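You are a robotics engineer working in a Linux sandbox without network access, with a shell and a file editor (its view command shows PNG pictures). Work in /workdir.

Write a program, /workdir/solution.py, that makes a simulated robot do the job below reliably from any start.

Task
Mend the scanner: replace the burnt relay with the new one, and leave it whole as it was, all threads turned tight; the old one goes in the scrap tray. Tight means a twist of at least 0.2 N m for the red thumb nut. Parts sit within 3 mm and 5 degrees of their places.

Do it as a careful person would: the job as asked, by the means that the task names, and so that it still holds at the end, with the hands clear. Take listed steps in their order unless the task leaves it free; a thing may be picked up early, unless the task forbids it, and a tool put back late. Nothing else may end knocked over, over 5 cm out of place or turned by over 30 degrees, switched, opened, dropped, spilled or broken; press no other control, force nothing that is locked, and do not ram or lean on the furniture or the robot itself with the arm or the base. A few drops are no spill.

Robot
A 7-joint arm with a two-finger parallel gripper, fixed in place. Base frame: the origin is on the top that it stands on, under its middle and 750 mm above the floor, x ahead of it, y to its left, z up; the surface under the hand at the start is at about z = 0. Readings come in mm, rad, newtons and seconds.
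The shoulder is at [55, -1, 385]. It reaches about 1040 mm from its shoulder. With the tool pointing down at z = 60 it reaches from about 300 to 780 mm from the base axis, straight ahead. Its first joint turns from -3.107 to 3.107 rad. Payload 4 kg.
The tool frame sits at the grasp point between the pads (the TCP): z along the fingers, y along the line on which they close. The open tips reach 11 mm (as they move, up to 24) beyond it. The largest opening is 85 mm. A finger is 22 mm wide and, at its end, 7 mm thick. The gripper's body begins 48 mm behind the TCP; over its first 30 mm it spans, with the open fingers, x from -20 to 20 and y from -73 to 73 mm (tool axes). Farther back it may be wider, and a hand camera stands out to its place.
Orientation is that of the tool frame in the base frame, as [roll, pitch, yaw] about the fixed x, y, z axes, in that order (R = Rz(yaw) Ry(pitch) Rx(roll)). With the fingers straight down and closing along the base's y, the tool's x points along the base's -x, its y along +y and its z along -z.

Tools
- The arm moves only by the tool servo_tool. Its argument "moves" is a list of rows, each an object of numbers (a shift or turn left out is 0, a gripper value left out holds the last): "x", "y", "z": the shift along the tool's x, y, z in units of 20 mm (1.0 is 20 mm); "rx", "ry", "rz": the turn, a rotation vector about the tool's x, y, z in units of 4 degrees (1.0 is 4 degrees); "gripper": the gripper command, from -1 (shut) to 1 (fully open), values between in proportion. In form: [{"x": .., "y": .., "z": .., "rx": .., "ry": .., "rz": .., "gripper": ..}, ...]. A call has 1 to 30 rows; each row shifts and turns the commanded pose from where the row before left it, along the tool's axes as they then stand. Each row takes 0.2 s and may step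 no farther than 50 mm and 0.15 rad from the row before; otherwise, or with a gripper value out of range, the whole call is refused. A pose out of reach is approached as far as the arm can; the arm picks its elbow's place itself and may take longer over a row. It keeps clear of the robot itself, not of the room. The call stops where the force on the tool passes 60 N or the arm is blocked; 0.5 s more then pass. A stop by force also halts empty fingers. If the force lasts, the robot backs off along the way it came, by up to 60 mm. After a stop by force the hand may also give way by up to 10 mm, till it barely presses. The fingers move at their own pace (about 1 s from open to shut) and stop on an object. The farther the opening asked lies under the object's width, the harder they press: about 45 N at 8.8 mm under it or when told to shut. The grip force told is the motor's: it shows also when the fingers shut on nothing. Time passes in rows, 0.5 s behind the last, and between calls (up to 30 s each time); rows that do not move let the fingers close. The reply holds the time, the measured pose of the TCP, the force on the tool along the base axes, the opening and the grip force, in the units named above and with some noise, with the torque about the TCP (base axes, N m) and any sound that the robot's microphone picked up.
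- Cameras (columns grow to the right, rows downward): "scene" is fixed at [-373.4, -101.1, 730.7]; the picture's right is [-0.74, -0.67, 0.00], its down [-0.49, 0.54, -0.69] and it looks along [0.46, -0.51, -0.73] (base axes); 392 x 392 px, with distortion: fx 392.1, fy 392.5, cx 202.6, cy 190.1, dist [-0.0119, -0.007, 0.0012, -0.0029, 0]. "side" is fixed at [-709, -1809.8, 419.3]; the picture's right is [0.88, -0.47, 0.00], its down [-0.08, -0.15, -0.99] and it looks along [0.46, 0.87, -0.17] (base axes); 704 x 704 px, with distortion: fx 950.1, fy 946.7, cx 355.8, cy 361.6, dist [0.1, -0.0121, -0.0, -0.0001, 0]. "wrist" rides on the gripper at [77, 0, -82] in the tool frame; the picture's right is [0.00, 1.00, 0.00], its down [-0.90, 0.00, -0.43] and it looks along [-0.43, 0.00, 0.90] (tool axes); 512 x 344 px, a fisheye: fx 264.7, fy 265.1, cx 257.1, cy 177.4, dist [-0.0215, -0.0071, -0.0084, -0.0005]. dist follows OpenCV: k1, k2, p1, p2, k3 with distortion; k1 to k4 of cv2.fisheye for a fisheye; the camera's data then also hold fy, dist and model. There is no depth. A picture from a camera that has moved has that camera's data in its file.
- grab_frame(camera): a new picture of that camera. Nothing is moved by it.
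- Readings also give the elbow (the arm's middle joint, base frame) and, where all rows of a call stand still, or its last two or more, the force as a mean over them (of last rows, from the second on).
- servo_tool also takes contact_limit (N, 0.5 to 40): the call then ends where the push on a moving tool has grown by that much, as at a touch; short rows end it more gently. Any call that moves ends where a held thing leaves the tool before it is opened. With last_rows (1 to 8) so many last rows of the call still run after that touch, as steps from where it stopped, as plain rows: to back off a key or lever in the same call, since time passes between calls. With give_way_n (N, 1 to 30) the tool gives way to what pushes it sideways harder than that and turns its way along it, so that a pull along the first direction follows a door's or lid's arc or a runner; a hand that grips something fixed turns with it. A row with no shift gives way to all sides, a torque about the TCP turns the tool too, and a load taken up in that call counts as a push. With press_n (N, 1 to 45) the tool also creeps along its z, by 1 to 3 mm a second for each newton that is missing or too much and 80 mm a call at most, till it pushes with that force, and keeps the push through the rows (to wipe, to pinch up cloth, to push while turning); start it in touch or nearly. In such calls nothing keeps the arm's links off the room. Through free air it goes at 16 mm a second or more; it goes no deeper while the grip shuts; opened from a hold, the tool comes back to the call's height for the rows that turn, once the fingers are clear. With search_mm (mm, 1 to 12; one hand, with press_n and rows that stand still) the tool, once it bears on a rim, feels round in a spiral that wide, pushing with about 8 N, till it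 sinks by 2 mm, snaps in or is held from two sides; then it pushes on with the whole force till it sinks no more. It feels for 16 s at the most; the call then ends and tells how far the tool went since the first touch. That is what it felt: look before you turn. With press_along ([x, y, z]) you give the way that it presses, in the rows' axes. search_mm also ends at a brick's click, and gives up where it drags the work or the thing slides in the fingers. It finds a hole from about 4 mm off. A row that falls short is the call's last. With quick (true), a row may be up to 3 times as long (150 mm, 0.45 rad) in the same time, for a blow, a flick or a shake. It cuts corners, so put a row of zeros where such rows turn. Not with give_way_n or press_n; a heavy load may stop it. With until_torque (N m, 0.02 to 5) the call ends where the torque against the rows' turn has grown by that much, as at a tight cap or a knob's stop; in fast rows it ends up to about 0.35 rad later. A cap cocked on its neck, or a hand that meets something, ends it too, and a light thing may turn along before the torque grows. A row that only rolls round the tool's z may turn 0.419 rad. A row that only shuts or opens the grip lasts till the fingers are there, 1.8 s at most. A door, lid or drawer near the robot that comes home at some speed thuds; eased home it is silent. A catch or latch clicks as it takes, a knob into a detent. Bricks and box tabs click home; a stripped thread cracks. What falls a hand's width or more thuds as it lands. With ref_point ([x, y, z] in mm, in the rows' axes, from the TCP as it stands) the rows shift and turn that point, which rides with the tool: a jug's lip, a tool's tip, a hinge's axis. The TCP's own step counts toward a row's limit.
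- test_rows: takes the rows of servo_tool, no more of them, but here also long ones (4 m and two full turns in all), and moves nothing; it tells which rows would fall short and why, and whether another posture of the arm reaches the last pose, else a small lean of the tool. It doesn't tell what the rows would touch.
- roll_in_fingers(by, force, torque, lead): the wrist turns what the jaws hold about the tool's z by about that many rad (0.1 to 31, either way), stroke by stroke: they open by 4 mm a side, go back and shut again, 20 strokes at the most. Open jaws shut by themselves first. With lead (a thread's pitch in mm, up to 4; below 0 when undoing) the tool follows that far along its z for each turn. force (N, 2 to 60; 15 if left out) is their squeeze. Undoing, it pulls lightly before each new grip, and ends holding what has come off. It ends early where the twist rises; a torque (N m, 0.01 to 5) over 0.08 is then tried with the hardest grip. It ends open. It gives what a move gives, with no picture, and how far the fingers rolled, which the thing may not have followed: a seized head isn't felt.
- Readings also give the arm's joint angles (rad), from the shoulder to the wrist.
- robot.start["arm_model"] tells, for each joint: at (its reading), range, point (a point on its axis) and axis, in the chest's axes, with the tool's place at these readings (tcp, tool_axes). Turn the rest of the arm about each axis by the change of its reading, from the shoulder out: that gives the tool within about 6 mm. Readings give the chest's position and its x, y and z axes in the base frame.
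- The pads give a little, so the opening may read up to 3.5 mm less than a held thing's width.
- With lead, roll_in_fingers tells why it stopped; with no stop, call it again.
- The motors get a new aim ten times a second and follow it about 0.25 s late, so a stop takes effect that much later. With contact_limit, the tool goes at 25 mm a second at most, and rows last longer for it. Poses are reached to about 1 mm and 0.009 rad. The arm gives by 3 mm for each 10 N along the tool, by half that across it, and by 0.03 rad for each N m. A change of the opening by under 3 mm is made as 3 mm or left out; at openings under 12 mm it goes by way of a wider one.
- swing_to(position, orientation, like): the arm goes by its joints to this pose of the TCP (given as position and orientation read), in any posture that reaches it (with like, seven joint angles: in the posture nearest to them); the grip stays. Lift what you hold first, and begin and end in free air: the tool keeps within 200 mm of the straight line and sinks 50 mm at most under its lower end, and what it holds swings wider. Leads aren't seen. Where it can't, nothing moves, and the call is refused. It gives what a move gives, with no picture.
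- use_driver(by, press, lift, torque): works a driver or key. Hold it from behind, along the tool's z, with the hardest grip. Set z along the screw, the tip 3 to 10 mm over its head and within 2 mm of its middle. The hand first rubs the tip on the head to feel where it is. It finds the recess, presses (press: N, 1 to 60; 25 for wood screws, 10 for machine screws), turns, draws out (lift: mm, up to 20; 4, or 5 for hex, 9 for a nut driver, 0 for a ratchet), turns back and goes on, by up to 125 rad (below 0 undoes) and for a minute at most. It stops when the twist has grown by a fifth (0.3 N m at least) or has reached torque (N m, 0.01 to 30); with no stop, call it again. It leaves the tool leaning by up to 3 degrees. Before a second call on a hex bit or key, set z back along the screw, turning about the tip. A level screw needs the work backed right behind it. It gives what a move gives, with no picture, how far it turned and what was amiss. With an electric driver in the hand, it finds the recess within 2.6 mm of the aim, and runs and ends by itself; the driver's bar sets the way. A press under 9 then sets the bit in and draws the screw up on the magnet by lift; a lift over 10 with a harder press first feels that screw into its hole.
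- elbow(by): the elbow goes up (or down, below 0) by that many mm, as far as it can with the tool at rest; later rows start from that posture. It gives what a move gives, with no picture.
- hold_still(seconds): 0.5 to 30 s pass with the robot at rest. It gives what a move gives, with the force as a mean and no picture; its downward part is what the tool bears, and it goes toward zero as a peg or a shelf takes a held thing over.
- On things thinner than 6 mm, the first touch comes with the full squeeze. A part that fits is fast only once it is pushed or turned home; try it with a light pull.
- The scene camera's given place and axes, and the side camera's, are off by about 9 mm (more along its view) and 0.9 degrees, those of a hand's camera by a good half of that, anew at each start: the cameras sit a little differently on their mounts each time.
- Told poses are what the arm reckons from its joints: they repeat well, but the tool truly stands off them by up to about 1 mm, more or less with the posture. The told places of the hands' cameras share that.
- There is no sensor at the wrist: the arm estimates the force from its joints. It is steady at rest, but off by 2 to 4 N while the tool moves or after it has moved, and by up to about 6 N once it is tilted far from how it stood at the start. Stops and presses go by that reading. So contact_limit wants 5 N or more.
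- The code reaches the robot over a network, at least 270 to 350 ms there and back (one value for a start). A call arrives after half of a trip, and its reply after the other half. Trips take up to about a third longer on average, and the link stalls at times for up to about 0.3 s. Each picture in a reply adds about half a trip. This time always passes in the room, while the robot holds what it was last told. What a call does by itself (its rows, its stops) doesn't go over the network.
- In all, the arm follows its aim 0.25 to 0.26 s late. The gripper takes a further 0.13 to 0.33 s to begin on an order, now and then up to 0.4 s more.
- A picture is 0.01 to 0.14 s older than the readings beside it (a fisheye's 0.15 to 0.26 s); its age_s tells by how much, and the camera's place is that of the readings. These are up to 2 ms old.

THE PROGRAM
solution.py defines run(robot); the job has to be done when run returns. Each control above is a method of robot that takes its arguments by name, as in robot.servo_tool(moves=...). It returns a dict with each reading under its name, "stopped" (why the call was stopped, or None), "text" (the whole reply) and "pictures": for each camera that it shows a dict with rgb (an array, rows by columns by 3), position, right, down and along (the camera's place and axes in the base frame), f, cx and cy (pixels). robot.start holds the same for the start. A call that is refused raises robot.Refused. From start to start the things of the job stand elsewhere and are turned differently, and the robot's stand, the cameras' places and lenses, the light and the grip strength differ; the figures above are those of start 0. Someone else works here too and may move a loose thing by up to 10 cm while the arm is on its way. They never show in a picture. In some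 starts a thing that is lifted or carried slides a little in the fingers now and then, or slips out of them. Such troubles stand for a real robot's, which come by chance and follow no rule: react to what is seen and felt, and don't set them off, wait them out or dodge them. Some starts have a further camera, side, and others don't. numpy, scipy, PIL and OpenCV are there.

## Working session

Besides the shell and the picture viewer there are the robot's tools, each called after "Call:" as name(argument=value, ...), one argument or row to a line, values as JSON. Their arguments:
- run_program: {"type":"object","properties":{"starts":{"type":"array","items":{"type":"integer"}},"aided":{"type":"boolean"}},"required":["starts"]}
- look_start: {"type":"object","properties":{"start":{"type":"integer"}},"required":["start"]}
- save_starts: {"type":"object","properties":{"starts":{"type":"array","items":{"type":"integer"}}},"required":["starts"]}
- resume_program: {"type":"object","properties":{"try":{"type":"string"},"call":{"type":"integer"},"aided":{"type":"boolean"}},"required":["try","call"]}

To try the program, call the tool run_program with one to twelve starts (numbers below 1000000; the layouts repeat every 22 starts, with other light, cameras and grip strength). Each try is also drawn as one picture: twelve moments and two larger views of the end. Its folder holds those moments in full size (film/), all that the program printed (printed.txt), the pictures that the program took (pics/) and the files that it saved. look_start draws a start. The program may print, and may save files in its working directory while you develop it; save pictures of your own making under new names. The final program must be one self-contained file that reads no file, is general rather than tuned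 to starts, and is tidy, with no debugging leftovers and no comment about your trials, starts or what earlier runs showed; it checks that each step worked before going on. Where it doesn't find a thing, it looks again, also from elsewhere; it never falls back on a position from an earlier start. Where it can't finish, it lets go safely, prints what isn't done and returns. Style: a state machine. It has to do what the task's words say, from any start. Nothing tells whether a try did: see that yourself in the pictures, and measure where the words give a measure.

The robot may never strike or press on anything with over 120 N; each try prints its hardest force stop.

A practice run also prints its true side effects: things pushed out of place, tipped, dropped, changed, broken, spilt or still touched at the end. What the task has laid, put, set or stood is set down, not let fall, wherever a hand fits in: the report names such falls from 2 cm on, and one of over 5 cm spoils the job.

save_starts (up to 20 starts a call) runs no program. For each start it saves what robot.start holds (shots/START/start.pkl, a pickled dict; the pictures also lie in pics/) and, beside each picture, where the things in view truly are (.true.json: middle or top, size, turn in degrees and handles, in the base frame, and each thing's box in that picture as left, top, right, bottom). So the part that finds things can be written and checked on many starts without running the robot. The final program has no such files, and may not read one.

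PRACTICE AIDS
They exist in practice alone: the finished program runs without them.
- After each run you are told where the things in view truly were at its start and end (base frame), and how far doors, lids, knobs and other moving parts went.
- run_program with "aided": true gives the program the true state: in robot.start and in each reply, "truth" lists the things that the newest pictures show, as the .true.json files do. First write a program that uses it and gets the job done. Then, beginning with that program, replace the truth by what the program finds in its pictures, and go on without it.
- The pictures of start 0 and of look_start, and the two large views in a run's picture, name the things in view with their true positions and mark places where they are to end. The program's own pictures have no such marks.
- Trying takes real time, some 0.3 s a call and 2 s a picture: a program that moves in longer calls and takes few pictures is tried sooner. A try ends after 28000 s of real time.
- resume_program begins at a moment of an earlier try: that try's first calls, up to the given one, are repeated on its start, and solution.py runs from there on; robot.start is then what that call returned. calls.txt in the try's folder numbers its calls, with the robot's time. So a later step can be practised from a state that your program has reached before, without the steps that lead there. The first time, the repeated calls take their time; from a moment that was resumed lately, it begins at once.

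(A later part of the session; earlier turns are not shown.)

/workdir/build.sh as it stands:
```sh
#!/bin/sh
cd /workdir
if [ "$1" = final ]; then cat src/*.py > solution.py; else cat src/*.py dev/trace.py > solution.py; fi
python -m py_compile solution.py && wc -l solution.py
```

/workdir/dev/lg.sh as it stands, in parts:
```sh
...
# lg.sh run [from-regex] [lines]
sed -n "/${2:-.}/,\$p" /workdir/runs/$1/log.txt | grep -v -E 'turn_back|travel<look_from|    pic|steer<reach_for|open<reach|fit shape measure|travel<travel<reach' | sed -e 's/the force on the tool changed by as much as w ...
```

Call:
run_program(
  starts=[200,201,202,203,204,205,206,207,208,209],
)

```text
start 200: the program ran to its end; ended at 1279 s after 501 calls; force stops 0; side effects: none; picture: runs/039_start200/film.png
truly, at the start (base frame, mm): relay scanner middle [395.0, 295.0, 54.0], turned 34.0 degrees; orange hold-down bar middle [395.0, 295.0, 63.0], turned 34.0 degrees; driver board middle [395.0, 295.0, 81.0], turned 34.0 degrees; shield plate middle [395.0, 295.0, 101.0], turned 34.0 degrees; blue relay middle [351.0, 265.0, 39.0], turned 34.0 degrees; blue relay middle [380.0, 285.0, 39.0], turned 34.0 degrees; new relay middle [602.0, 211.0, 8.0], turned 76.0 degrees; blue relay middle [440.0, 325.0, 39.0], turned 34.0 degrees; red thumb nut middle [322.0, 246.0, 103.0], turned 34.0 degrees; red thumb nut middle [469.0, 343.0, 103.0], turned 34.0 degrees; burnt relay middle [410.0, 305.0, 39.0], turned 34.0 degrees; scrap tray top [569.0, 505.0, 4.0], turned 60.0 degrees
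truly, at the end (base frame, mm): relay scanner middle [396.0, 294.0, 54.0], turned 34.0 degrees; orange hold-down bar middle [396.0, 295.0, 63.0], turned 33.0 degrees; driver board middle [396.0, 294.0, 81.0], turned 34.0 degrees; shield plate middle [396.0, 295.0, 101.0], turned 34.0 degrees; blue relay middle [351.0, 264.0, 39.0], turned 34.0 degrees; blue relay middle [381.0, 284.0, 39.0], turned 34.0 degrees; new relay middle [411.0, 304.0, 39.0], turned 34.0 degrees; blue relay middle [440.0, 324.0, 39.0], turned 34.0 degrees; red thumb nut middle [322.0, 246.0, 103.0], turned 30.0 degrees; red thumb nut middle [469.0, 343.0, 103.0], turned 30.0 degrees; burnt relay middle [562.0, 496.0, 20.0], turned 45.0 degrees; scrap tray top [569.0, 505.0, 4.0], turned 60.0 degrees; scanner leaflet middle [248.0, 437.0, 133.0], turned 45.0 degrees; relay holder middle [612.0, 351.0, 8.0], turned 56.0 degrees; scrap tray middle [569.0, 505.0, 15.0], turned 60.0 degrees
park: the shield plate slipped out of the fingers
Done: the new relay is in, the scanner is closed and the burnt relay is in the scrap tray.

start 201: the program ran to its end; ended at 1341 s after 539 calls; force stops 0; side effects: none; picture: runs/039_start201/film.png
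truly, at the start (base frame, mm): relay scanner middle [339.0, -141.0, 54.0], turned 9.0 degrees; orange hold-down bar middle [340.0, -141.0, 63.0], turned 9.0 degrees; driver board middle [340.0, -141.0, 81.0], turned 9.0 degrees; shield plate middle [340.0, -141.0, 101.0], turned 9.0 degrees; blue relay middle [286.0, -150.0, 39.0], turned 9.0 degrees; blue relay middle [322.0, -144.0, 39.0], turned 9.0 degrees; new relay middle [627.0, -268.0, 13.0], turned -34.0 degrees; blue relay middle [393.0, -133.0, 39.0], turned 9.0 degrees; red thumb nut middle [253.0, -155.0, 103.0], turned 9.0 degrees; red thumb nut middle [426.0, -127.0, 103.0], turned 9.0 degrees; burnt relay middle [357.0, -138.0, 39.0], turned 9.0 degrees; scrap tray top [609.0, -68.0, 4.0], turned -111.0 degrees; relay holder middle [605.0, -236.0, 8.0], turned -34.0 degrees
truly, at the end (base frame, mm): relay scanner middle [341.0, -138.0, 54.0], turned 8.0 degrees; orange hold-down bar middle [341.0, -139.0, 63.0], turned 8.0 degrees; driver board middle [341.0, -137.0, 81.0], turned 7.0 degrees; shield plate middle [341.0, -138.0, 101.0], turned 7.0 degrees; blue relay middle [288.0, -145.0, 39.0], turned 8.0 degrees; blue relay middle [323.0, -140.0, 39.0], turned 8.0 degrees; new relay middle [359.0, -136.0, 39.0], turned 7.0 degrees; blue relay middle [395.0, -131.0, 39.0], turned 8.0 degrees; red thumb nut middle [254.0, -149.0, 103.0], turned 89.0 degrees; red thumb nut middle [428.0, -126.0, 103.0], turned 80.0 degrees; burnt relay middle [609.0, -68.0, 20.0], turned -7.0 degrees; scrap tray top [609.0, -68.0, 4.0], turned -111.0 degrees; scanner leaflet middle [440.0, 128.0, 133.0], turned 0.0 degrees; scrap tray middle [609.0, -68.0, 15.0], turned -111.0 degrees; relay holder middle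 [605.0, -236.0, 8.0], turned -34.0 degrees
set_right: the new relay is no longer where it was
Done: the new relay is in, the scanner is closed and the burnt relay is in the scrap tray.

start 202: the program ran to its end; ended at 1275 s after 509 calls; force stops 0; side effects: none; picture: runs/039_start202/film.png
truly, at the start (base frame, mm): relay scanner middle [368.0, 172.0, 54.0], turned 101.0 degrees; orange hold-down bar middle [368.0, 172.0, 63.0], turned 101.0 degrees; driver board middle [368.0, 172.0, 81.0], turned 101.0 degrees; shield plate middle [368.0, 172.0, 101.0], turned 101.0 degrees; blue relay middle [378.0, 119.0, 39.0], turned 101.0 degrees; blue relay middle [371.0, 154.0, 39.0], turned 101.0 degrees; new relay middle [381.0, 375.0, 8.0], turned -50.0 degrees; blue relay middle [357.0, 225.0, 39.0], turned 101.0 degrees; red thumb nut middle [385.0, 86.0, 103.0], turned 101.0 degrees; red thumb nut middle [350.0, 258.0, 103.0], turned 101.0 degrees; burnt relay middle [364.0, 190.0, 39.0], turned 101.0 degrees; scrap tray top [501.0, 480.0, 4.0], turned -124.0 degrees; relay holder middle [480.0, 333.0, 8.0], turned 21.0 degrees; scanner leaflet middle [222.0, 469.0, 133.0], turned 47.0 degrees; scrap tray middle [501.0, 480.0, 15.0], turned -124.0 degrees
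truly, at the end (base frame, mm): relay scanner middle [368.0, 172.0, 54.0], turned 101.0 degrees; orange hold-down bar middle [368.0, 172.0, 63.0], turned 101.0 degrees; driver board middle [367.0, 172.0, 81.0], turned 101.0 degrees; shield plate middle [368.0, 173.0, 101.0], turned 101.0 degrees; blue relay middle [378.0, 119.0, 39.0], turned 101.0 degrees; blue relay middle [371.0, 154.0, 39.0], turned 101.0 degrees; new relay middle [364.0, 190.0, 39.0], turned 101.0 degrees; blue relay middle [357.0, 225.0, 39.0], turned 101.0 degrees; red thumb nut middle [385.0, 86.0, 103.0], turned 167.0 degrees; red thumb nut middle [350.0, 258.0, 103.0], turned 21.0 degrees; burnt relay middle [501.0, 481.0, 20.0], turned 47.0 degrees; scrap tray top [501.0, 481.0, 4.0], turned -124.0 degrees; relay holder middle [480.0, 333.0, 8.0], turned 21.0 degrees; scanner leaflet middle [222.0, 469.0, 133.0], turned 47.0 degrees; scrap tray middle [501.0, 481.0, 15.0], turned -124.0 degrees
Done: the new relay is in, the scanner is closed and the burnt relay is in the scrap tray.

start 203: the program ran to its end; ended at 1272 s after 532 calls; force stops 0; side effects: none; picture: runs/039_start203/film.png
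truly, at the start (base frame, mm): relay scanner middle [362.0, -96.0, 54.0], turned -5.0 degrees; orange hold-down bar middle [362.0, -96.0, 63.0], turned -5.0 degrees; driver board middle [362.0, -96.0, 81.0], turned -5.0 degrees; shield plate middle [362.0, -96.0, 101.0], turned -5.0 degrees; blue relay middle [308.0, -91.0, 39.0], turned -5.0 degrees; blue relay middle [344.0, -95.0, 39.0], turned -5.0 degrees; new relay middle [557.0, -61.0, 8.0], turned -109.0 degrees; blue relay middle [416.0, -101.0, 39.0], turned -5.0 degrees; red thumb nut middle [275.0, -89.0, 103.0], turned -5.0 degrees; red thumb nut middle [450.0, -103.0, 103.0], turned -5.0 degrees; burnt relay middle [380.0, -98.0, 39.0], turned -5.0 degrees; scrap tray top [667.0, -26.0, 4.0], turned -2.0 degrees; relay holder middle [658.0, -223.0, 8.0], turned -14.0 degrees
truly, at the end (base frame, mm): relay scanner middle [362.0, -96.0, 54.0], turned -5.0 degrees; orange hold-down bar middle [362.0, -95.0, 63.0], turned -5.0 degrees; driver board middle [363.0, -96.0, 81.0], turned -5.0 degrees; shield plate middle [362.0, -96.0, 101.0], turned -5.0 degrees; blue relay middle [309.0, -91.0, 39.0], turned -5.0 degrees; blue relay middle [344.0, -94.0, 39.0], turned -5.0 degrees; new relay middle [380.0, -98.0, 39.0], turned -5.0 degrees; blue relay middle [416.0, -101.0, 39.0], turned -5.0 degrees; red thumb nut middle [275.0, -89.0, 103.0], turned 36.0 degrees; red thumb nut middle [450.0, -104.0, 103.0], turned 18.0 degrees; burnt relay middle [668.0, -26.0, 20.0], turned -3.0 degrees; scrap tray top [667.0, -26.0, 4.0], turned -2.0 degrees; scanner leaflet middle [481.0, 174.0, 133.0], turned 1.0 degrees; scrap tray middle [667.0, -26.0, 15.0], turned -2.0 degrees; relay holder middle [658.0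, -223.0, 8.0], turned -14.0 degrees
find_scanner: the views of the scanner disagree
Done: the new relay is in, the scanner is closed and the burnt relay is in the scrap tray.

start 204: the program ran to its end; ended at 1254 s after 505 calls; force stops 0; side effects: none; picture: runs/039_start204/film.png
truly, at the start (base frame, mm): relay scanner middle [386.0, 195.0, 54.0], turned 100.0 degrees; orange hold-down bar middle [386.0, 195.0, 63.0], turned 100.0 degrees; driver board middle [386.0, 195.0, 81.0], turned 100.0 degrees; shield plate middle [386.0, 195.0, 101.0], turned 100.0 degrees; blue relay middle [395.0, 141.0, 39.0], turned 100.0 degrees; blue relay middle [389.0, 177.0, 39.0], turned 100.0 degrees; new relay middle [677.0, 298.0, 8.0], turned -108.0 degrees; blue relay middle [377.0, 248.0, 39.0], turned 100.0 degrees; red thumb nut middle [401.0, 108.0, 103.0], turned 100.0 degrees; red thumb nut middle [371.0, 281.0, 103.0], turned 100.0 degrees; burnt relay middle [383.0, 212.0, 39.0], turned 100.0 degrees; scrap tray top [495.0, 390.0, 4.0], turned 129.0 degrees; scanner leaflet middle [234.0, 409.0, 133.0], turned 46.0 degrees; scrap tray middle [495.0, 390.0, 15.0], turned 129.0 degrees
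truly, at the end (base frame, mm): relay scanner middle [386.0, 195.0, 54.0], turned 100.0 degrees; orange hold-down bar middle [385.0, 194.0, 63.0], turned 100.0 degrees; driver board middle [386.0, 195.0, 81.0], turned 100.0 degrees; shield plate middle [386.0, 195.0, 101.0], turned 100.0 degrees; blue relay middle [395.0, 141.0, 39.0], turned 100.0 degrees; blue relay middle [389.0, 177.0, 39.0], turned 100.0 degrees; new relay middle [383.0, 212.0, 39.0], turned 100.0 degrees; blue relay middle [377.0, 248.0, 39.0], turned 100.0 degrees; red thumb nut middle [400.0, 108.0, 103.0], turned 70.0 degrees; red thumb nut middle [371.0, 281.0, 103.0], turned 96.0 degrees; burnt relay middle [495.0, 390.0, 20.0], turned 42.0 degrees; scrap tray top [495.0, 390.0, 4.0], turned 129.0 degrees; scanner leaflet middle [234.0, 409.0, 133.0], turned 46.0 degrees; scrap tray middle [495.0, 390.0, 15.0], turned 129.0 degrees; relay holder middle [623.0, 482.0, 8.0], turned 9.0 degrees
Done: the new relay is in, the scanner is closed and the burnt relay is in the scrap tray.

start 205: the program ran to its end; ended at 1577 s after 579 calls; force stops 0; side effects: none; picture: runs/039_start205/film.png
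truly, at the start (base frame, mm): relay scanner middle [355.0, 116.0, 54.0], turned -14.0 degrees; orange hold-down bar middle [355.0, 116.0, 63.0], turned -14.0 degrees; driver board middle [355.0, 116.0, 81.0], turned -14.0 degrees; shield plate middle [355.0, 116.0, 101.0], turned -14.0 degrees; blue relay middle [302.0, 129.0, 39.0], turned -14.0 degrees; blue relay middle [337.0, 120.0, 39.0], turned -14.0 degrees; new relay middle [619.0, 343.0, 8.0], turned -106.0 degrees; blue relay middle [407.0, 102.0, 39.0], turned -14.0 degrees; red thumb nut middle [270.0, 137.0, 103.0], turned -14.0 degrees; red thumb nut middle [440.0, 94.0, 103.0], turned -14.0 degrees; burnt relay middle [372.0, 111.0, 39.0], turned -14.0 degrees; scrap tray top [433.0, 322.0, 4.0], turned 47.0 degrees; scanner leaflet middle [254.0, 430.0, 133.0], turned 46.0 degrees; scrap tray middle [433.0, 322.0, 15.0], turned 47.0 degrees; relay holder middle [566.0, 408.0, 8.0], turned 26.0 degrees
truly, at the end (base frame, mm): relay scanner middle [355.0, 116.0, 54.0], turned -14.0 degrees; orange hold-down bar middle [355.0, 115.0, 63.0], turned -14.0 degrees; driver board middle [355.0, 115.0, 81.0], turned -15.0 degrees; shield plate middle [356.0, 115.0, 101.0], turned -15.0 degrees; blue relay middle [302.0, 129.0, 39.0], turned -14.0 degrees; blue relay middle [337.0, 120.0, 39.0], turned -14.0 degrees; new relay middle [372.0, 111.0, 39.0], turned -15.0 degrees; blue relay middle [407.0, 102.0, 39.0], turned -14.0 degrees; red thumb nut middle [269.0, 137.0, 103.0], turned 7.0 degrees; red thumb nut middle [440.0, 94.0, 103.0], turned 5.0 degrees; burnt relay middle [432.0, 323.0, 20.0], turned 41.0 degrees; scrap tray top [433.0, 322.0, 4.0], turned 47.0 degrees; scrap tray middle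 [433.0, 322.0, 15.0], turned 47.0 degrees; scanner leaflet middle [254.0, 430.0, 133.0], turned 46.0 degrees; relay holder middle [566.0, 408.0, 8.0], turned 26.0 degrees
lift_off: the hold-down bar slipped out of the fingers
mount: the hold-down bar slipped out of the fingers
Done: the new relay is in, the scanner is closed and the burnt relay is in the scrap tray.

start 206: the program ran to its end; ended at 1247 s after 506 calls; force stops 0; side effects: none; picture: runs/039_start206/film.png
truly, at the start (base frame, mm): relay scanner middle [401.0, -143.0, 54.0], turned -22.0 degrees; orange hold-down bar middle [401.0, -143.0, 63.0], turned -22.0 degrees; driver board middle [401.0, -143.0, 81.0], turned -22.0 degrees; shield plate middle [401.0, -144.0, 101.0], turned -22.0 degrees; blue relay middle [351.0, -123.0, 39.0], turned -22.0 degrees; blue relay middle [384.0, -137.0, 39.0], turned -22.0 degrees; new relay middle [484.0, -3.0, 8.0], turned -2.0 degrees; blue relay middle [451.0, -164.0, 39.0], turned -22.0 degrees; red thumb nut middle [319.0, -110.0, 103.0], turned -22.0 degrees; red thumb nut middle [482.0, -177.0, 103.0], turned -22.0 degrees; burnt relay middle [417.0, -150.0, 39.0], turned -22.0 degrees; scrap tray top [633.0, -29.0, 4.0], turned -2.0 degrees; scanner leaflet middle [371.0, 163.0, 133.0], turned -1.0 degrees; scrap tray middle [633.0, -29.0, 15.0], turned -2.0 degrees; relay holder middle [711.0, -156.0, 8.0], turned 6.0 degrees
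truly, at the end (base frame, mm): relay scanner middle [401.0, -144.0, 54.0], turned -22.0 degrees; orange hold-down bar middle [400.0, -144.0, 63.0], turned -22.0 degrees; driver board middle [401.0, -144.0, 81.0], turned -22.0 degrees; shield plate middle [401.0, -144.0, 101.0], turned -22.0 degrees; blue relay middle [350.0, -124.0, 39.0], turned -22.0 degrees; blue relay middle [384.0, -137.0, 39.0], turned -22.0 degrees; new relay middle [417.0, -151.0, 39.0], turned -22.0 degrees; blue relay middle [451.0, -164.0, 39.0], turned -22.0 degrees; red thumb nut middle [319.0, -111.0, 103.0], turned -9.0 degrees; red thumb nut middle [482.0, -177.0, 103.0], turned -169.0 degrees; burnt relay middle [634.0, -30.0, 20.0], turned -3.0 degrees; scrap tray top [633.0, -29.0, 4.0], turned -2.0 degrees; scanner leaflet middle [371.0, 163.0, 133.0], turned -1.0 degrees; scrap tray middle [633.0, -29.0, 15.0], turned -2.0 degrees; relay holder middle [711.0, -156.0, 8.0], turned 6.0 degrees
Done: the new relay is in, the scanner is closed and the burnt relay is in the scrap tray.

start 207: the program ran to its end; ended at 1241 s after 495 calls; force stops 0; side effects: none; picture: runs/039_start207/film.png
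truly, at the start (base frame, mm): relay scanner middle [280.0, 368.0, 54.0], turned -10.0 degrees; orange hold-down bar middle [280.0, 368.0, 63.0], turned -10.0 degrees; driver board middle [280.0, 368.0, 81.0], turned -10.0 degrees; shield plate middle [280.0, 368.0, 101.0], turned -10.0 degrees; blue relay middle [227.0, 377.0, 39.0], turned -10.0 degrees; blue relay middle [262.0, 371.0, 39.0], turned -10.0 degrees; new relay middle [508.0, 443.0, 13.0], turned -56.0 degrees; blue relay middle [333.0, 359.0, 39.0], turned -10.0 degrees; red thumb nut middle [193.0, 383.0, 103.0], turned -10.0 degrees; red thumb nut middle [366.0, 353.0, 103.0], turned -10.0 degrees; burnt relay middle [297.0, 365.0, 39.0], turned -10.0 degrees; scrap tray top [414.0, 573.0, 4.0], turned 52.0 degrees; scanner leaflet middle [92.0, 541.0, 133.0], turned 43.0 degrees
truly, at the end (base frame, mm): relay scanner middle [280.0, 368.0, 54.0], turned -10.0 degrees; orange hold-down bar middle [279.0, 369.0, 63.0], turned -10.0 degrees; driver board middle [279.0, 368.0, 81.0], turned -10.0 degrees; shield plate middle [279.0, 368.0, 101.0], turned -10.0 degrees; blue relay middle [226.0, 377.0, 39.0], turned -10.0 degrees; blue relay middle [262.0, 371.0, 39.0], turned -10.0 degrees; new relay middle [297.0, 365.0, 39.0], turned -10.0 degrees; blue relay middle [333.0, 359.0, 39.0], turned -10.0 degrees; red thumb nut middle [193.0, 383.0, 103.0], turned 24.0 degrees; red thumb nut middle [366.0, 353.0, 103.0], turned -17.0 degrees; burnt relay middle [415.0, 573.0, 20.0], turned 58.0 degrees; scrap tray top [414.0, 573.0, 4.0], turned 52.0 degrees; scanner leaflet middle [92.0, 541.0, 133.0], turned 43.0 degrees; relay holder middle [474.0, 464.0, 8.0], turned 34.0 degrees; scrap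 tray middle [414.0, 573.0, 15.0], turned 52.0 degrees
Done: the new relay is in, the scanner is closed and the burnt relay is in the scrap tray.

start 208: the program ran to its end; ended at 1254 s after 498 calls; force stops 0; side effects: none; picture: runs/039_start208/film.png
truly, at the start (base frame, mm): relay scanner middle [340.0, 82.0, 54.0], turned 69.0 degrees; orange hold-down bar middle [340.0, 82.0, 63.0], turned 69.0 degrees; driver board middle [340.0, 82.0, 81.0], turned 69.0 degrees; shield plate middle [340.0, 82.0, 101.0], turned 69.0 degrees; blue relay middle [321.0, 32.0, 39.0], turned 69.0 degrees; blue relay middle [334.0, 65.0, 39.0], turned 69.0 degrees; new relay middle [516.0, 278.0, 8.0], turned -58.0 degrees; blue relay middle [359.0, 133.0, 39.0], turned 69.0 degrees; red thumb nut middle [309.0, 0.0, 103.0], turned 69.0 degrees; red thumb nut middle [371.0, 165.0, 103.0], turned 69.0 degrees; burnt relay middle [346.0, 99.0, 39.0], turned 69.0 degrees; scrap tray top [556.0, 438.0, 4.0], turned 27.0 degrees
truly, at the end (base frame, mm): relay scanner middle [340.0, 82.0, 54.0], turned 69.0 degrees; orange hold-down bar middle [339.0, 82.0, 63.0], turned 69.0 degrees; driver board middle [340.0, 82.0, 81.0], turned 69.0 degrees; shield plate middle [339.0, 82.0, 101.0], turned 69.0 degrees; blue relay middle [321.0, 32.0, 39.0], turned 69.0 degrees; blue relay middle [333.0, 65.0, 39.0], turned 69.0 degrees; new relay middle [346.0, 99.0, 39.0], turned 69.0 degrees; blue relay middle [359.0, 133.0, 39.0], turned 69.0 degrees; red thumb nut middle [309.0, 0.0, 103.0], turned 70.0 degrees; red thumb nut middle [371.0, 165.0, 103.0], turned 77.0 degrees; burnt relay middle [556.0, 438.0, 20.0], turned 42.0 degrees; scrap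 tray top [556.0, 438.0, 4.0], turned 27.0 degrees; scanner leaflet middle [237.0, 395.0, 133.0], turned 50.0 degrees; relay holder middle [629.0, 260.0, 8.0], turned 9.0 degrees
Done: the new relay is in, the scanner is closed and the burnt relay is in the scrap tray.

start 209: the program ran to its end; ended at 1272 s after 509 calls; force stops 0; side effects: none; picture: runs/039_start209/film.png
truly, at the start (base frame, mm): relay scanner middle [489.0, 167.0, 54.0], turned 61.0 degrees; orange hold-down bar middle [489.0, 167.0, 63.0], turned 61.0 degrees; driver board middle [489.0, 167.0, 81.0], turned 61.0 degrees; shield plate middle [489.0, 167.0, 101.0], turned 61.0 degrees; blue relay middle [463.0, 120.0, 39.0], turned 61.0 degrees; blue relay middle [480.0, 151.0, 39.0], turned 61.0 degrees; new relay middle [565.0, 467.0, 8.0], turned -19.0 degrees; blue relay middle [515.0, 214.0, 39.0], turned 61.0 degrees; red thumb nut middle [446.0, 90.0, 103.0], turned 61.0 degrees; red thumb nut middle [531.0, 244.0, 103.0], turned 61.0 degrees; burnt relay middle [497.0, 183.0, 39.0], turned 61.0 degrees; scrap tray top [449.0, 365.0, 4.0], turned -145.0 degrees
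truly, at the end (base frame, mm): relay scanner middle [489.0, 167.0, 54.0], turned 61.0 degrees; orange hold-down bar middle [490.0, 167.0, 63.0], turned 61.0 degrees; driver board middle [489.0, 168.0, 81.0], turned 61.0 degrees; shield plate middle [489.0, 167.0, 101.0], turned 61.0 degrees; blue relay middle [463.0, 120.0, 39.0], turned 61.0 degrees; blue relay middle [480.0, 151.0, 39.0], turned 61.0 degrees; new relay middle [498.0, 183.0, 39.0], turned 61.0 degrees; blue relay middle [515.0, 214.0, 39.0], turned 61.0 degrees; red thumb nut middle [446.0, 90.0, 103.0], turned -13.0 degrees; red thumb nut middle [531.0, 244.0, 103.0], turned 15.0 degrees; burnt relay middle [449.0, 364.0, 20.0], turned 44.0 degrees; scrap tray top [449.0, 366.0, 4.0], turned -145.0 degrees; scrap tray middle [449.0, 366.0, 15.0], turned -145.0 degrees; relay holder middle [684.0, 319.0, 8.0], turned 56.0 degrees; scanner leaflet middle [253.0, 415.0, 133.0], turned 44.0 degrees
Done: the new relay is in, the scanner is closed and the burnt relay is in the scrap tray.
```

```bash
cd /workdir && ls runs/039_start201 && head -5 runs/039_start201/calls.txt | cut -c1-300; wc -l runs/039_start201/calls.txt; for s in 200 201 202 203 204 205 206 207 208 209; do echo $s $(grep -c roll_in_fingers runs/039_start$s/calls.txt) ; done; grep roll_in_fingers runs/039_start201/calls.txt | cut -c1-400
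```

```text
calls.txt
film
film.png
pics
printed.txt
solution.py
1 0.2 s grab_frame
2 9.7 s servo_tool
3 10.0 s grab_frame
4 12.6 s servo_tool
5 12.9 s grab_frame
539 runs/039_start201/calls.txt
200 2
201 4
202 2
203 2
204 2
205 2
206 2
207 4
208 4
209 2
448 1080.6 s roll_in_fingers
454 1100.0 s roll_in_fingers
467 1151.0 s roll_in_fingers
528 1319.9 s roll_in_fingers
```

View /workdir/runs/039_start201/film.png

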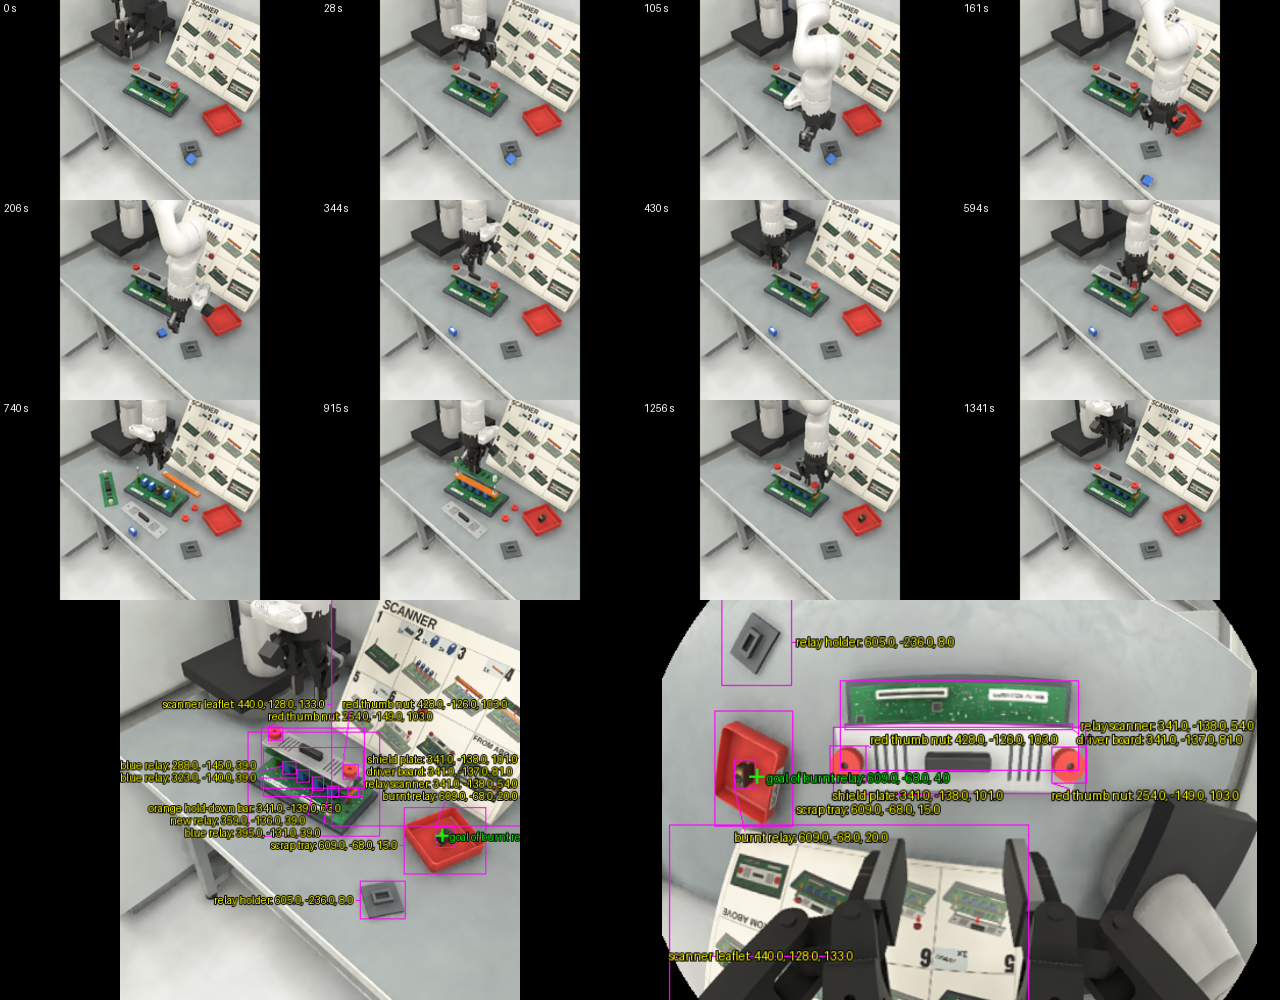

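```bash
cd /workdir && cat dev/trace.py; sed -n 425,480p runs/039_start201/calls.txt | tr '\n' ';'; ./build.sh
```

```text
# ================= development trace (not part of the final program)
import time as _time, pickle as _pickle, sys as _sys, warnings as _w, traceback as _tb
_w.filterwarnings('ignore', 'Gimbal')
np.set_printoptions(precision=2, suppress=True, linewidth=200)
_LOG = open('log.txt', 'w', buffering=1); _J = {'pic': 0}
_SKIP = ('time','position','orientation','wrist_force','torque','opening','grip_force','joint angles','elbow','chest','joints allow','mean force','stops so far','hardest press')
def _vec(T): return None if T is None else np.array([*T[:3,3], *np.degrees(Rotation.from_matrix(T[:3,:3]).as_euler('xyz'))])
def _log(*a): print(*a, file=_LOG)
def _caller(n=2):
    f = _sys._getframe(n); names = []
    while f and len(names) < 4:
        if not f.f_code.co_name.startswith(('<', '_')) and f.f_code.co_name not in ('run', 'follow', 'glide', 'wrapped', 'travel'): names.append(f.f_code.co_name)
        f = f.f_back
    return '<'.join(names[:3])
def _gap(arm, reply):
    if arm.backdrop is None: return ''
    p = arm.linkage.posture(np.array(reply['joint angles']))[1]
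    return f"eg{arm.backdrop.gaps(np.eye(4), np.column_stack([[p[3], p[3:5].mean(0)], [95, 85]]))[0].min():.0f}"
_note0 = Arm._note
def _note(self, reply):
    T = pose(reply['position'], Rotation.from_euler('xyz', reply['orientation']).as_matrix()); p = polar(T)
    extra = ' | '.join(l[:170].replace('the force on the tool changed by as much as was asked; the commanded pose now lies on the ','TOUCH ') for l in reply.get('text', '').split('\n') if l and not l.startswith(_SKIP))
    _log(f"  {reply['time']:.0f} {_caller()} {T[:3,3]} tw{p[3]:.0f} ln{lean(T):.1f} F{reply['wrist_force']} Tz{reply['torque'][2]} op{reply['opening']} g{reply['grip_force']} q3={reply['joint angles'][2]:.2f} q6={reply['joint angles'][5]:.2f} {_gap(self, reply)} {extra}")
    _note0(self, reply)
Arm._note = _note
_look0 = Arm.look
def _look(self):
    v = _look0(self); _J['pic'] += 1; v.number = _J['pic']
    _log(f"    pic {_J['pic']} {_caller()} op{self.opening}")
    return v
Arm.look = _look
_fit0, _locate0, _fit_mount0 = fit, locate, fit_mount
def _name(shape): return next((k for k, v in globals().items() if v is shape and k.isupper()), 'shape')
def fit(views, shape, place, play, *a, **k):
    r = _fit0(views, shape, place, play, *a, **k)
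    if _sys._getframe(1).f_code.co_name != '<genexpr>': _log(f"    fit {_name(shape)} {_caller()} q{r[1]:.2f} d{_vec(inverse(place) @ r[0])} at {_vec(r[0])}")
    return r
def locate(views, shape, *a, **k):
    r = _locate0(views, shape, *a, **k); _log(f"    locate {_name(shape)} {_caller()} q{r[1]:.2f} at {_vec(r[0])}"); return r
def fit_mount(*a):
    r = _fit_mount0(*a); _log(f"    mount {r[0]} q{r[2]:.2f} at {_vec(r[1])}"); return r
_mih0 = Job.measure_in_hand
def _mih(self):
    part = self.arm.load; before = part.in_hand; ok = _mih0(self)
    q = _fit0([_J['view']], part.shape, part.place, [0]*5+[1e-6])[1]
    _log(f"    in hand {part.name} ok={ok} q{q:.2f} d{(part.in_hand-before)[:3,3]} {np.degrees(turn_vector(part.in_hand[:3,:3]@before[:3,:3].T))} now {part.in_hand[:3,3]} at {_vec(part.place)}")
    return ok
Job.measure_in_hand = _mih
_view0 = Arm.view
def _view(self, picture):
    _J['view'] = _view0(self, picture); return _J['view']
Arm.view = _view
_choose0 = Job.choose
def choose(self):
    s = _choose0(self); _log(f"== {s.__name__} {self.part and self.part.name}")
    _J.setdefault('states', []).append((_J['pic'], s.__name__, self.arm.mount, [(t.name, t.place, getattr(t, 'where', None)) for t in self.things()]))
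    _pickle.dump(_J['states'], open('states.pkl', 'wb'))
    return s
Job.choose = choose
_after0 = Job.after_trouble
def _after(self, state, trouble):
    if isinstance(trouble, ValueError): _tb.print_exception(trouble); _tb.print_exception(trouble, file=_LOG)
    _log(f"!! {state.__name__}: {trouble}"); return _after0(self, state, trouble)
Job.after_trouble = _after

_cf0 = Arm.can_follow
def _cf(self, path):
    r = _cf0(self, path); _log(f"    can_follow {_caller()} {r}"); return r
Arm.can_follow = _cf
425 1025.0 s servo_tool;426 1026.6 s servo_tool;427 1027.8 s servo_tool;428 1028.1 s grab_frame;429 1029.7 s servo_tool;430 1030.1 s test_rows;431 1032.6 s servo_tool;432 1033.6 s servo_tool;433 1034.6 s servo_tool;434 1039.4 s servo_tool;435 1043.3 s servo_tool;436 1044.4 s servo_tool;437 1048.4 s servo_tool;438 1052.4 s servo_tool;439 1053.4 s servo_tool;440 1058.4 s servo_tool;441 1062.4 s servo_tool;442 1063.4 s servo_tool;443 1064.4 s servo_tool;444 1065.4 s servo_tool;445 1069.1 s servo_tool;446 1070.9 s servo_tool;447 1072.0 s servo_tool;448 1080.6 s roll_in_fingers;449 1084.0 s servo_tool;450 1085.0 s servo_tool;451 1088.1 s servo_tool;452 1090.4 s servo_tool;453 1091.4 s servo_tool;454 1100.0 s roll_in_fingers;455 1103.3 s servo_tool;456 1104.4 s servo_tool;457 1108.7 s servo_tool;458 1112.6 s servo_tool;459 1117.1 s servo_tool;460 1120.9 s servo_tool;461 1121.9 s servo_tool;462 1126.0 s servo_tool;463 1130.6 s servo_tool;464 1134.9 s servo_tool;465 1137.5 s servo_tool;466 1138.5 s servo_tool;467 1151.0 s roll_in_fingers;468 1152.4 s servo_tool;469 1155.7 s servo_tool;470 1156.0 s grab_frame;471 1159.8 s servo_tool;472 1160.1 s grab_frame;473 1163.5 s servo_tool;474 1163.8 s grab_frame;475 1168.2 s servo_tool;476 1168.5 s grab_frame;477 1175.4 s servo_tool;478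 1175.7 s grab_frame;479 1178.8 s servo_tool;480 1179.8 s servo_tool;2052 solution.py
```

Call:
run_program(
  starts=[201,208],
  aided=true,
)

```text
start 201: the program ran to its end; ended at 1251 s after 525 calls; force stops 0; side effects: none; picture: runs/040_start201/film.png
truly, at the start (base frame, mm): relay scanner middle [339.0, -141.0, 54.0], turned 9.0 degrees; orange hold-down bar middle [340.0, -141.0, 63.0], turned 9.0 degrees; driver board middle [340.0, -141.0, 81.0], turned 9.0 degrees; shield plate middle [340.0, -141.0, 101.0], turned 9.0 degrees; blue relay middle [286.0, -150.0, 39.0], turned 9.0 degrees; blue relay middle [322.0, -144.0, 39.0], turned 9.0 degrees; new relay middle [627.0, -268.0, 13.0], turned -34.0 degrees; blue relay middle [393.0, -133.0, 39.0], turned 9.0 degrees; red thumb nut middle [253.0, -155.0, 103.0], turned 9.0 degrees; red thumb nut middle [426.0, -127.0, 103.0], turned 9.0 degrees; burnt relay middle [357.0, -138.0, 39.0], turned 9.0 degrees; scrap tray top [609.0, -68.0, 4.0], turned -111.0 degrees; relay holder middle [605.0, -236.0, 8.0], turned -34.0 degrees
truly, at the end (base frame, mm): relay scanner middle [341.0, -138.0, 54.0], turned 7.0 degrees; orange hold-down bar middle [341.0, -138.0, 63.0], turned 8.0 degrees; driver board middle [341.0, -138.0, 81.0], turned 7.0 degrees; shield plate middle [342.0, -139.0, 101.0], turned 7.0 degrees; blue relay middle [287.0, -145.0, 39.0], turned 7.0 degrees; blue relay middle [323.0, -140.0, 39.0], turned 7.0 degrees; new relay middle [359.0, -136.0, 39.0], turned 7.0 degrees; blue relay middle [395.0, -131.0, 39.0], turned 7.0 degrees; red thumb nut middle [254.0, -150.0, 103.0], turned 79.0 degrees; red thumb nut middle [428.0, -127.0,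 103.0], turned -37.0 degrees; burnt relay middle [609.0, -69.0, 20.0], turned -7.0 degrees; scrap tray top [609.0, -68.0, 4.0], turned -111.0 degrees; scanner leaflet middle [440.0, 128.0, 133.0], turned 0.0 degrees; scrap tray middle [609.0, -68.0, 15.0], turned -111.0 degrees; relay holder middle [605.0, -236.0, 8.0], turned -34.0 degrees
Done: the new relay is in, the scanner is closed and the burnt relay is in the scrap tray.

start 208: the program ran to its end; ended at 1200 s after 492 calls; force stops 0; side effects: none; picture: runs/040_start208/film.png
truly, at the start (base frame, mm): relay scanner middle [340.0, 82.0, 54.0], turned 69.0 degrees; orange hold-down bar middle [340.0, 82.0, 63.0], turned 69.0 degrees; driver board middle [340.0, 82.0, 81.0], turned 69.0 degrees; shield plate middle [340.0, 82.0, 101.0], turned 69.0 degrees; blue relay middle [321.0, 32.0, 39.0], turned 69.0 degrees; blue relay middle [334.0, 65.0, 39.0], turned 69.0 degrees; new relay middle [516.0, 278.0, 8.0], turned -58.0 degrees; blue relay middle [359.0, 133.0, 39.0], turned 69.0 degrees; red thumb nut middle [309.0, 0.0, 103.0], turned 69.0 degrees; red thumb nut middle [371.0, 165.0, 103.0], turned 69.0 degrees; burnt relay middle [346.0, 99.0, 39.0], turned 69.0 degrees; scrap tray top [556.0, 438.0, 4.0], turned 27.0 degrees
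truly, at the end (base frame, mm): relay scanner middle [340.0, 82.0, 54.0], turned 69.0 degrees; orange hold-down bar middle [339.0, 82.0, 63.0], turned 69.0 degrees; driver board middle [340.0, 83.0, 81.0], turned 69.0 degrees; shield plate middle [340.0, 82.0, 101.0], turned 70.0 degrees; blue relay middle [321.0, 32.0, 39.0], turned 69.0 degrees; blue relay middle [333.0, 65.0, 39.0], turned 69.0 degrees; new relay middle [346.0, 99.0, 39.0], turned 69.0 degrees; blue relay middle [359.0, 133.0, 39.0], turned 69.0 degrees; red thumb nut middle [309.0, 0.0, 103.0], turned 61.0 degrees; red thumb nut middle [371.0, 164.0, 103.0], turned 109.0 degrees; burnt relay middle [557.0, 438.0, 20.0], turned 42.0 degrees; scrap tray top [556.0, 438.0, 4.0], turned 27.0 degrees; scanner leaflet middle [237.0, 395.0, 133.0], turned 50.0 degrees; relay holder middle [629.0, 260.0, 8.0], turned 9.0 degrees
set_right: the new relay is no longer where it was
Done: the new relay is in, the scanner is closed and the burnt relay is in the scrap tray.
```

```bash
cd /workdir && grep -n "^== \|fit shape measure_scanner" runs/040_start201/log.txt | cut -c1-170 | sed 's/fit shape //'
```

```text
25:== set_right new relay
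48:== lay_down new relay
57:== set_right new relay
85:== lay_down new relay
95:== set_right new relay
107:== unscrew first thumb nut
110:    measure_scanner<unscrew q0.64 d[-0.    0.04  0.    0.    0.    0.03] at [ 347.69 -140.57    0.      0.      0.      9.05]
162:== park first thumb nut
170:== unscrew second thumb nut
173:    measure_scanner<unscrew q0.64 d[ 0.08  2.91  0.    0.    0.   -1.66] at [ 347.31 -137.68    0.      0.      0.      7.4 ]
176:    measure_scanner<unscrew q0.85 d[-5.96  3.11  0.    0.    0.   -1.63] at [ 341.31 -138.44    0.      0.      0.      7.42]
215:== park second thumb nut
223:== lift_off shield plate
226:    measure_scanner<lift_off q0.73 d[-0.23 -0.02  0.    0.    0.   -0.02] at [ 341.09 -138.49    0.      0.      0.      7.4 ]
235:== park shield plate
243:== lift_off driver board
246:    measure_scanner<lift_off q0.79 d[-0.06 -0.4   0.    0.    0.   -0.  ] at [ 341.08 -138.89    0.      0.      0.      7.4 ]
255:== park driver board
263:== lift_off hold-down bar
266:    measure_scanner<lift_off q0.85 d[ 0.28  0.3   0.    0.    0.   -0.03] at [ 341.32 -138.56    0.      0.      0.      7.37]
275:== park hold-down bar
283:== tell_burnt None
286:    measure_scanner<tell_burnt q0.85 d[-0.18  0.12  0.    0.    0.    0.02] at [ 341.13 -138.47    0.      0.      0.      7.39]
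289:    measure_scanner<tell_burnt q0.91 d[-0.14  0.14  0.    0.    0.    0.09] at [ 341.16 -138.44    0.      0.      0.      7.46]
290:== lift_off burnt relay
293:    measure_scanner<lift_off q0.91 d[-0.17 -0.27  0.    0.    0.   -0.11] at [ 341.03 -138.73    0.      0.      0.      7.34]
303:== scrap burnt relay
315:== fetch new relay
330:== mount new relay
333:    measure_scanner<mount q0.88 d[0.19 0.13 0.   0.   0.   0.05] at [ 341.2  -138.57    0.      0.      0.      7.39]
356:    measure_scanner<check_seat q0.90 d[-0.01  0.19  0.    0.    0.    0.05] at [ 341.   -138.54    0.      0.      0.      7.39]
359:    measure_scanner<check_seat q0.92 d[0.08 0.18 0.   0.   0.   0.1 ] at [ 341.08 -138.54    0.      0.      0.      7.44]
363:== fetch hold-down bar
381:== mount hold-down bar
384:    measure_scanner<mount q0.81 d[-0.05 -0.1   0.    0.    0.   -0.06] at [ 341.05 -138.64    0.      0.      0.      7.38]
404:    measure_scanner<check_seat q0.59 d[-0.01 -0.33  0.    0.    0.    0.11] at [ 341.12 -138.87    0.      0.      0.      7.55]
407:    measure_scanner<check_seat q0.76 d[ 0.01 -0.29  0.    0.    0.    0.11] at [ 341.13 -138.82    0.      0.      0.      7.55]
411:== fetch driver board
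426:== mount driver board
430:    measure_scanner<mount q0.97 d[ 0.24  0.04  0.    0.    0.   -0.26] at [ 341.36 -138.75    0.      0.      0.      7.29]
450:    measure_scanner<check_seat q0.82 d[ 0.    0.18  0.    0.    0.   -0.13] at [ 341.11 -138.65    0.      0.      0.      7.42]
453:    measure_scanner<check_seat q0.89 d[ 0.18  0.3   0.    0.    0.   -0.13] at [ 341.27 -138.5     0.      0.      0.      7.42]
457:== fetch shield plate
473:== mount shield plate
476:    measure_scanner<mount q0.94 d[-0.12 -0.58  0.    0.    0.   -0.1 ] at [ 341.22 -139.09    0.      0.      0.      7.32]
496:    measure_scanner<check_seat q0.68 d[-0.05 -0.09  0.    0.    0.   -0.01] at [ 341.23 -138.6     0.      0.      0.      7.42]
499:    measure_scanner<check_seat q0.81 d[ 0.06 -0.11  0.    0.    0.    0.03] at [ 341.34 -138.6     0.      0.      0.      7.45]
503:== fetch first thumb nut
522:== mount first thumb nut
525:    measure_scanner<mount q0.69 d[-0.02  0.17  0.    0.    0.   -0.03] at [ 341.29 -138.43    0.      0.      0.      7.42]
579:    measure_scanner<screw_down q0.75 d[-0.41 -0.22  0.    0.    0.   -0.07] at [ 340.96 -138.87    0.      0.      0.      7.38]
582:    measure_scanner<screw_down q0.83 d[-0.1  -0.09  0.    0.    0.   -0.04] at [ 341.25 -138.7     0.      0.      0.      7.4 ]
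586:== fetch second thumb nut
601:== mount second thumb nut
604:    measure_scanner<mount q0.71 d[-0.09  0.22  0.    0.    0.   -0.04] at [ 341.13 -138.49    0.      0.      0.      7.36]
667:    measure_scanner<screw_down q0.76 d[-0.19 -0.03  0.    0.    0.   -0.01] at [ 341.07 -138.75    0.      0.      0.      7.39]
670:    measure_scanner<screw_down q0.85 d[-0.09  0.09  0.    0.    0.   -0.01] at [ 341.16 -138.61    0.      0.      0.      7.4 ]
674:== inspect None
677:    measure_scanner<inspect q0.74 d[ 0.13 -0.27  0.    0.    0.   -0.03] at [ 341.32 -138.87    0.      0.      0.      7.36]
680:    measure_scanner<inspect q0.84 d[ 0.14 -0.25  0.    0.    0.    0.01] at [ 341.33 -138.85    0.      0.      0.      7.41]
```

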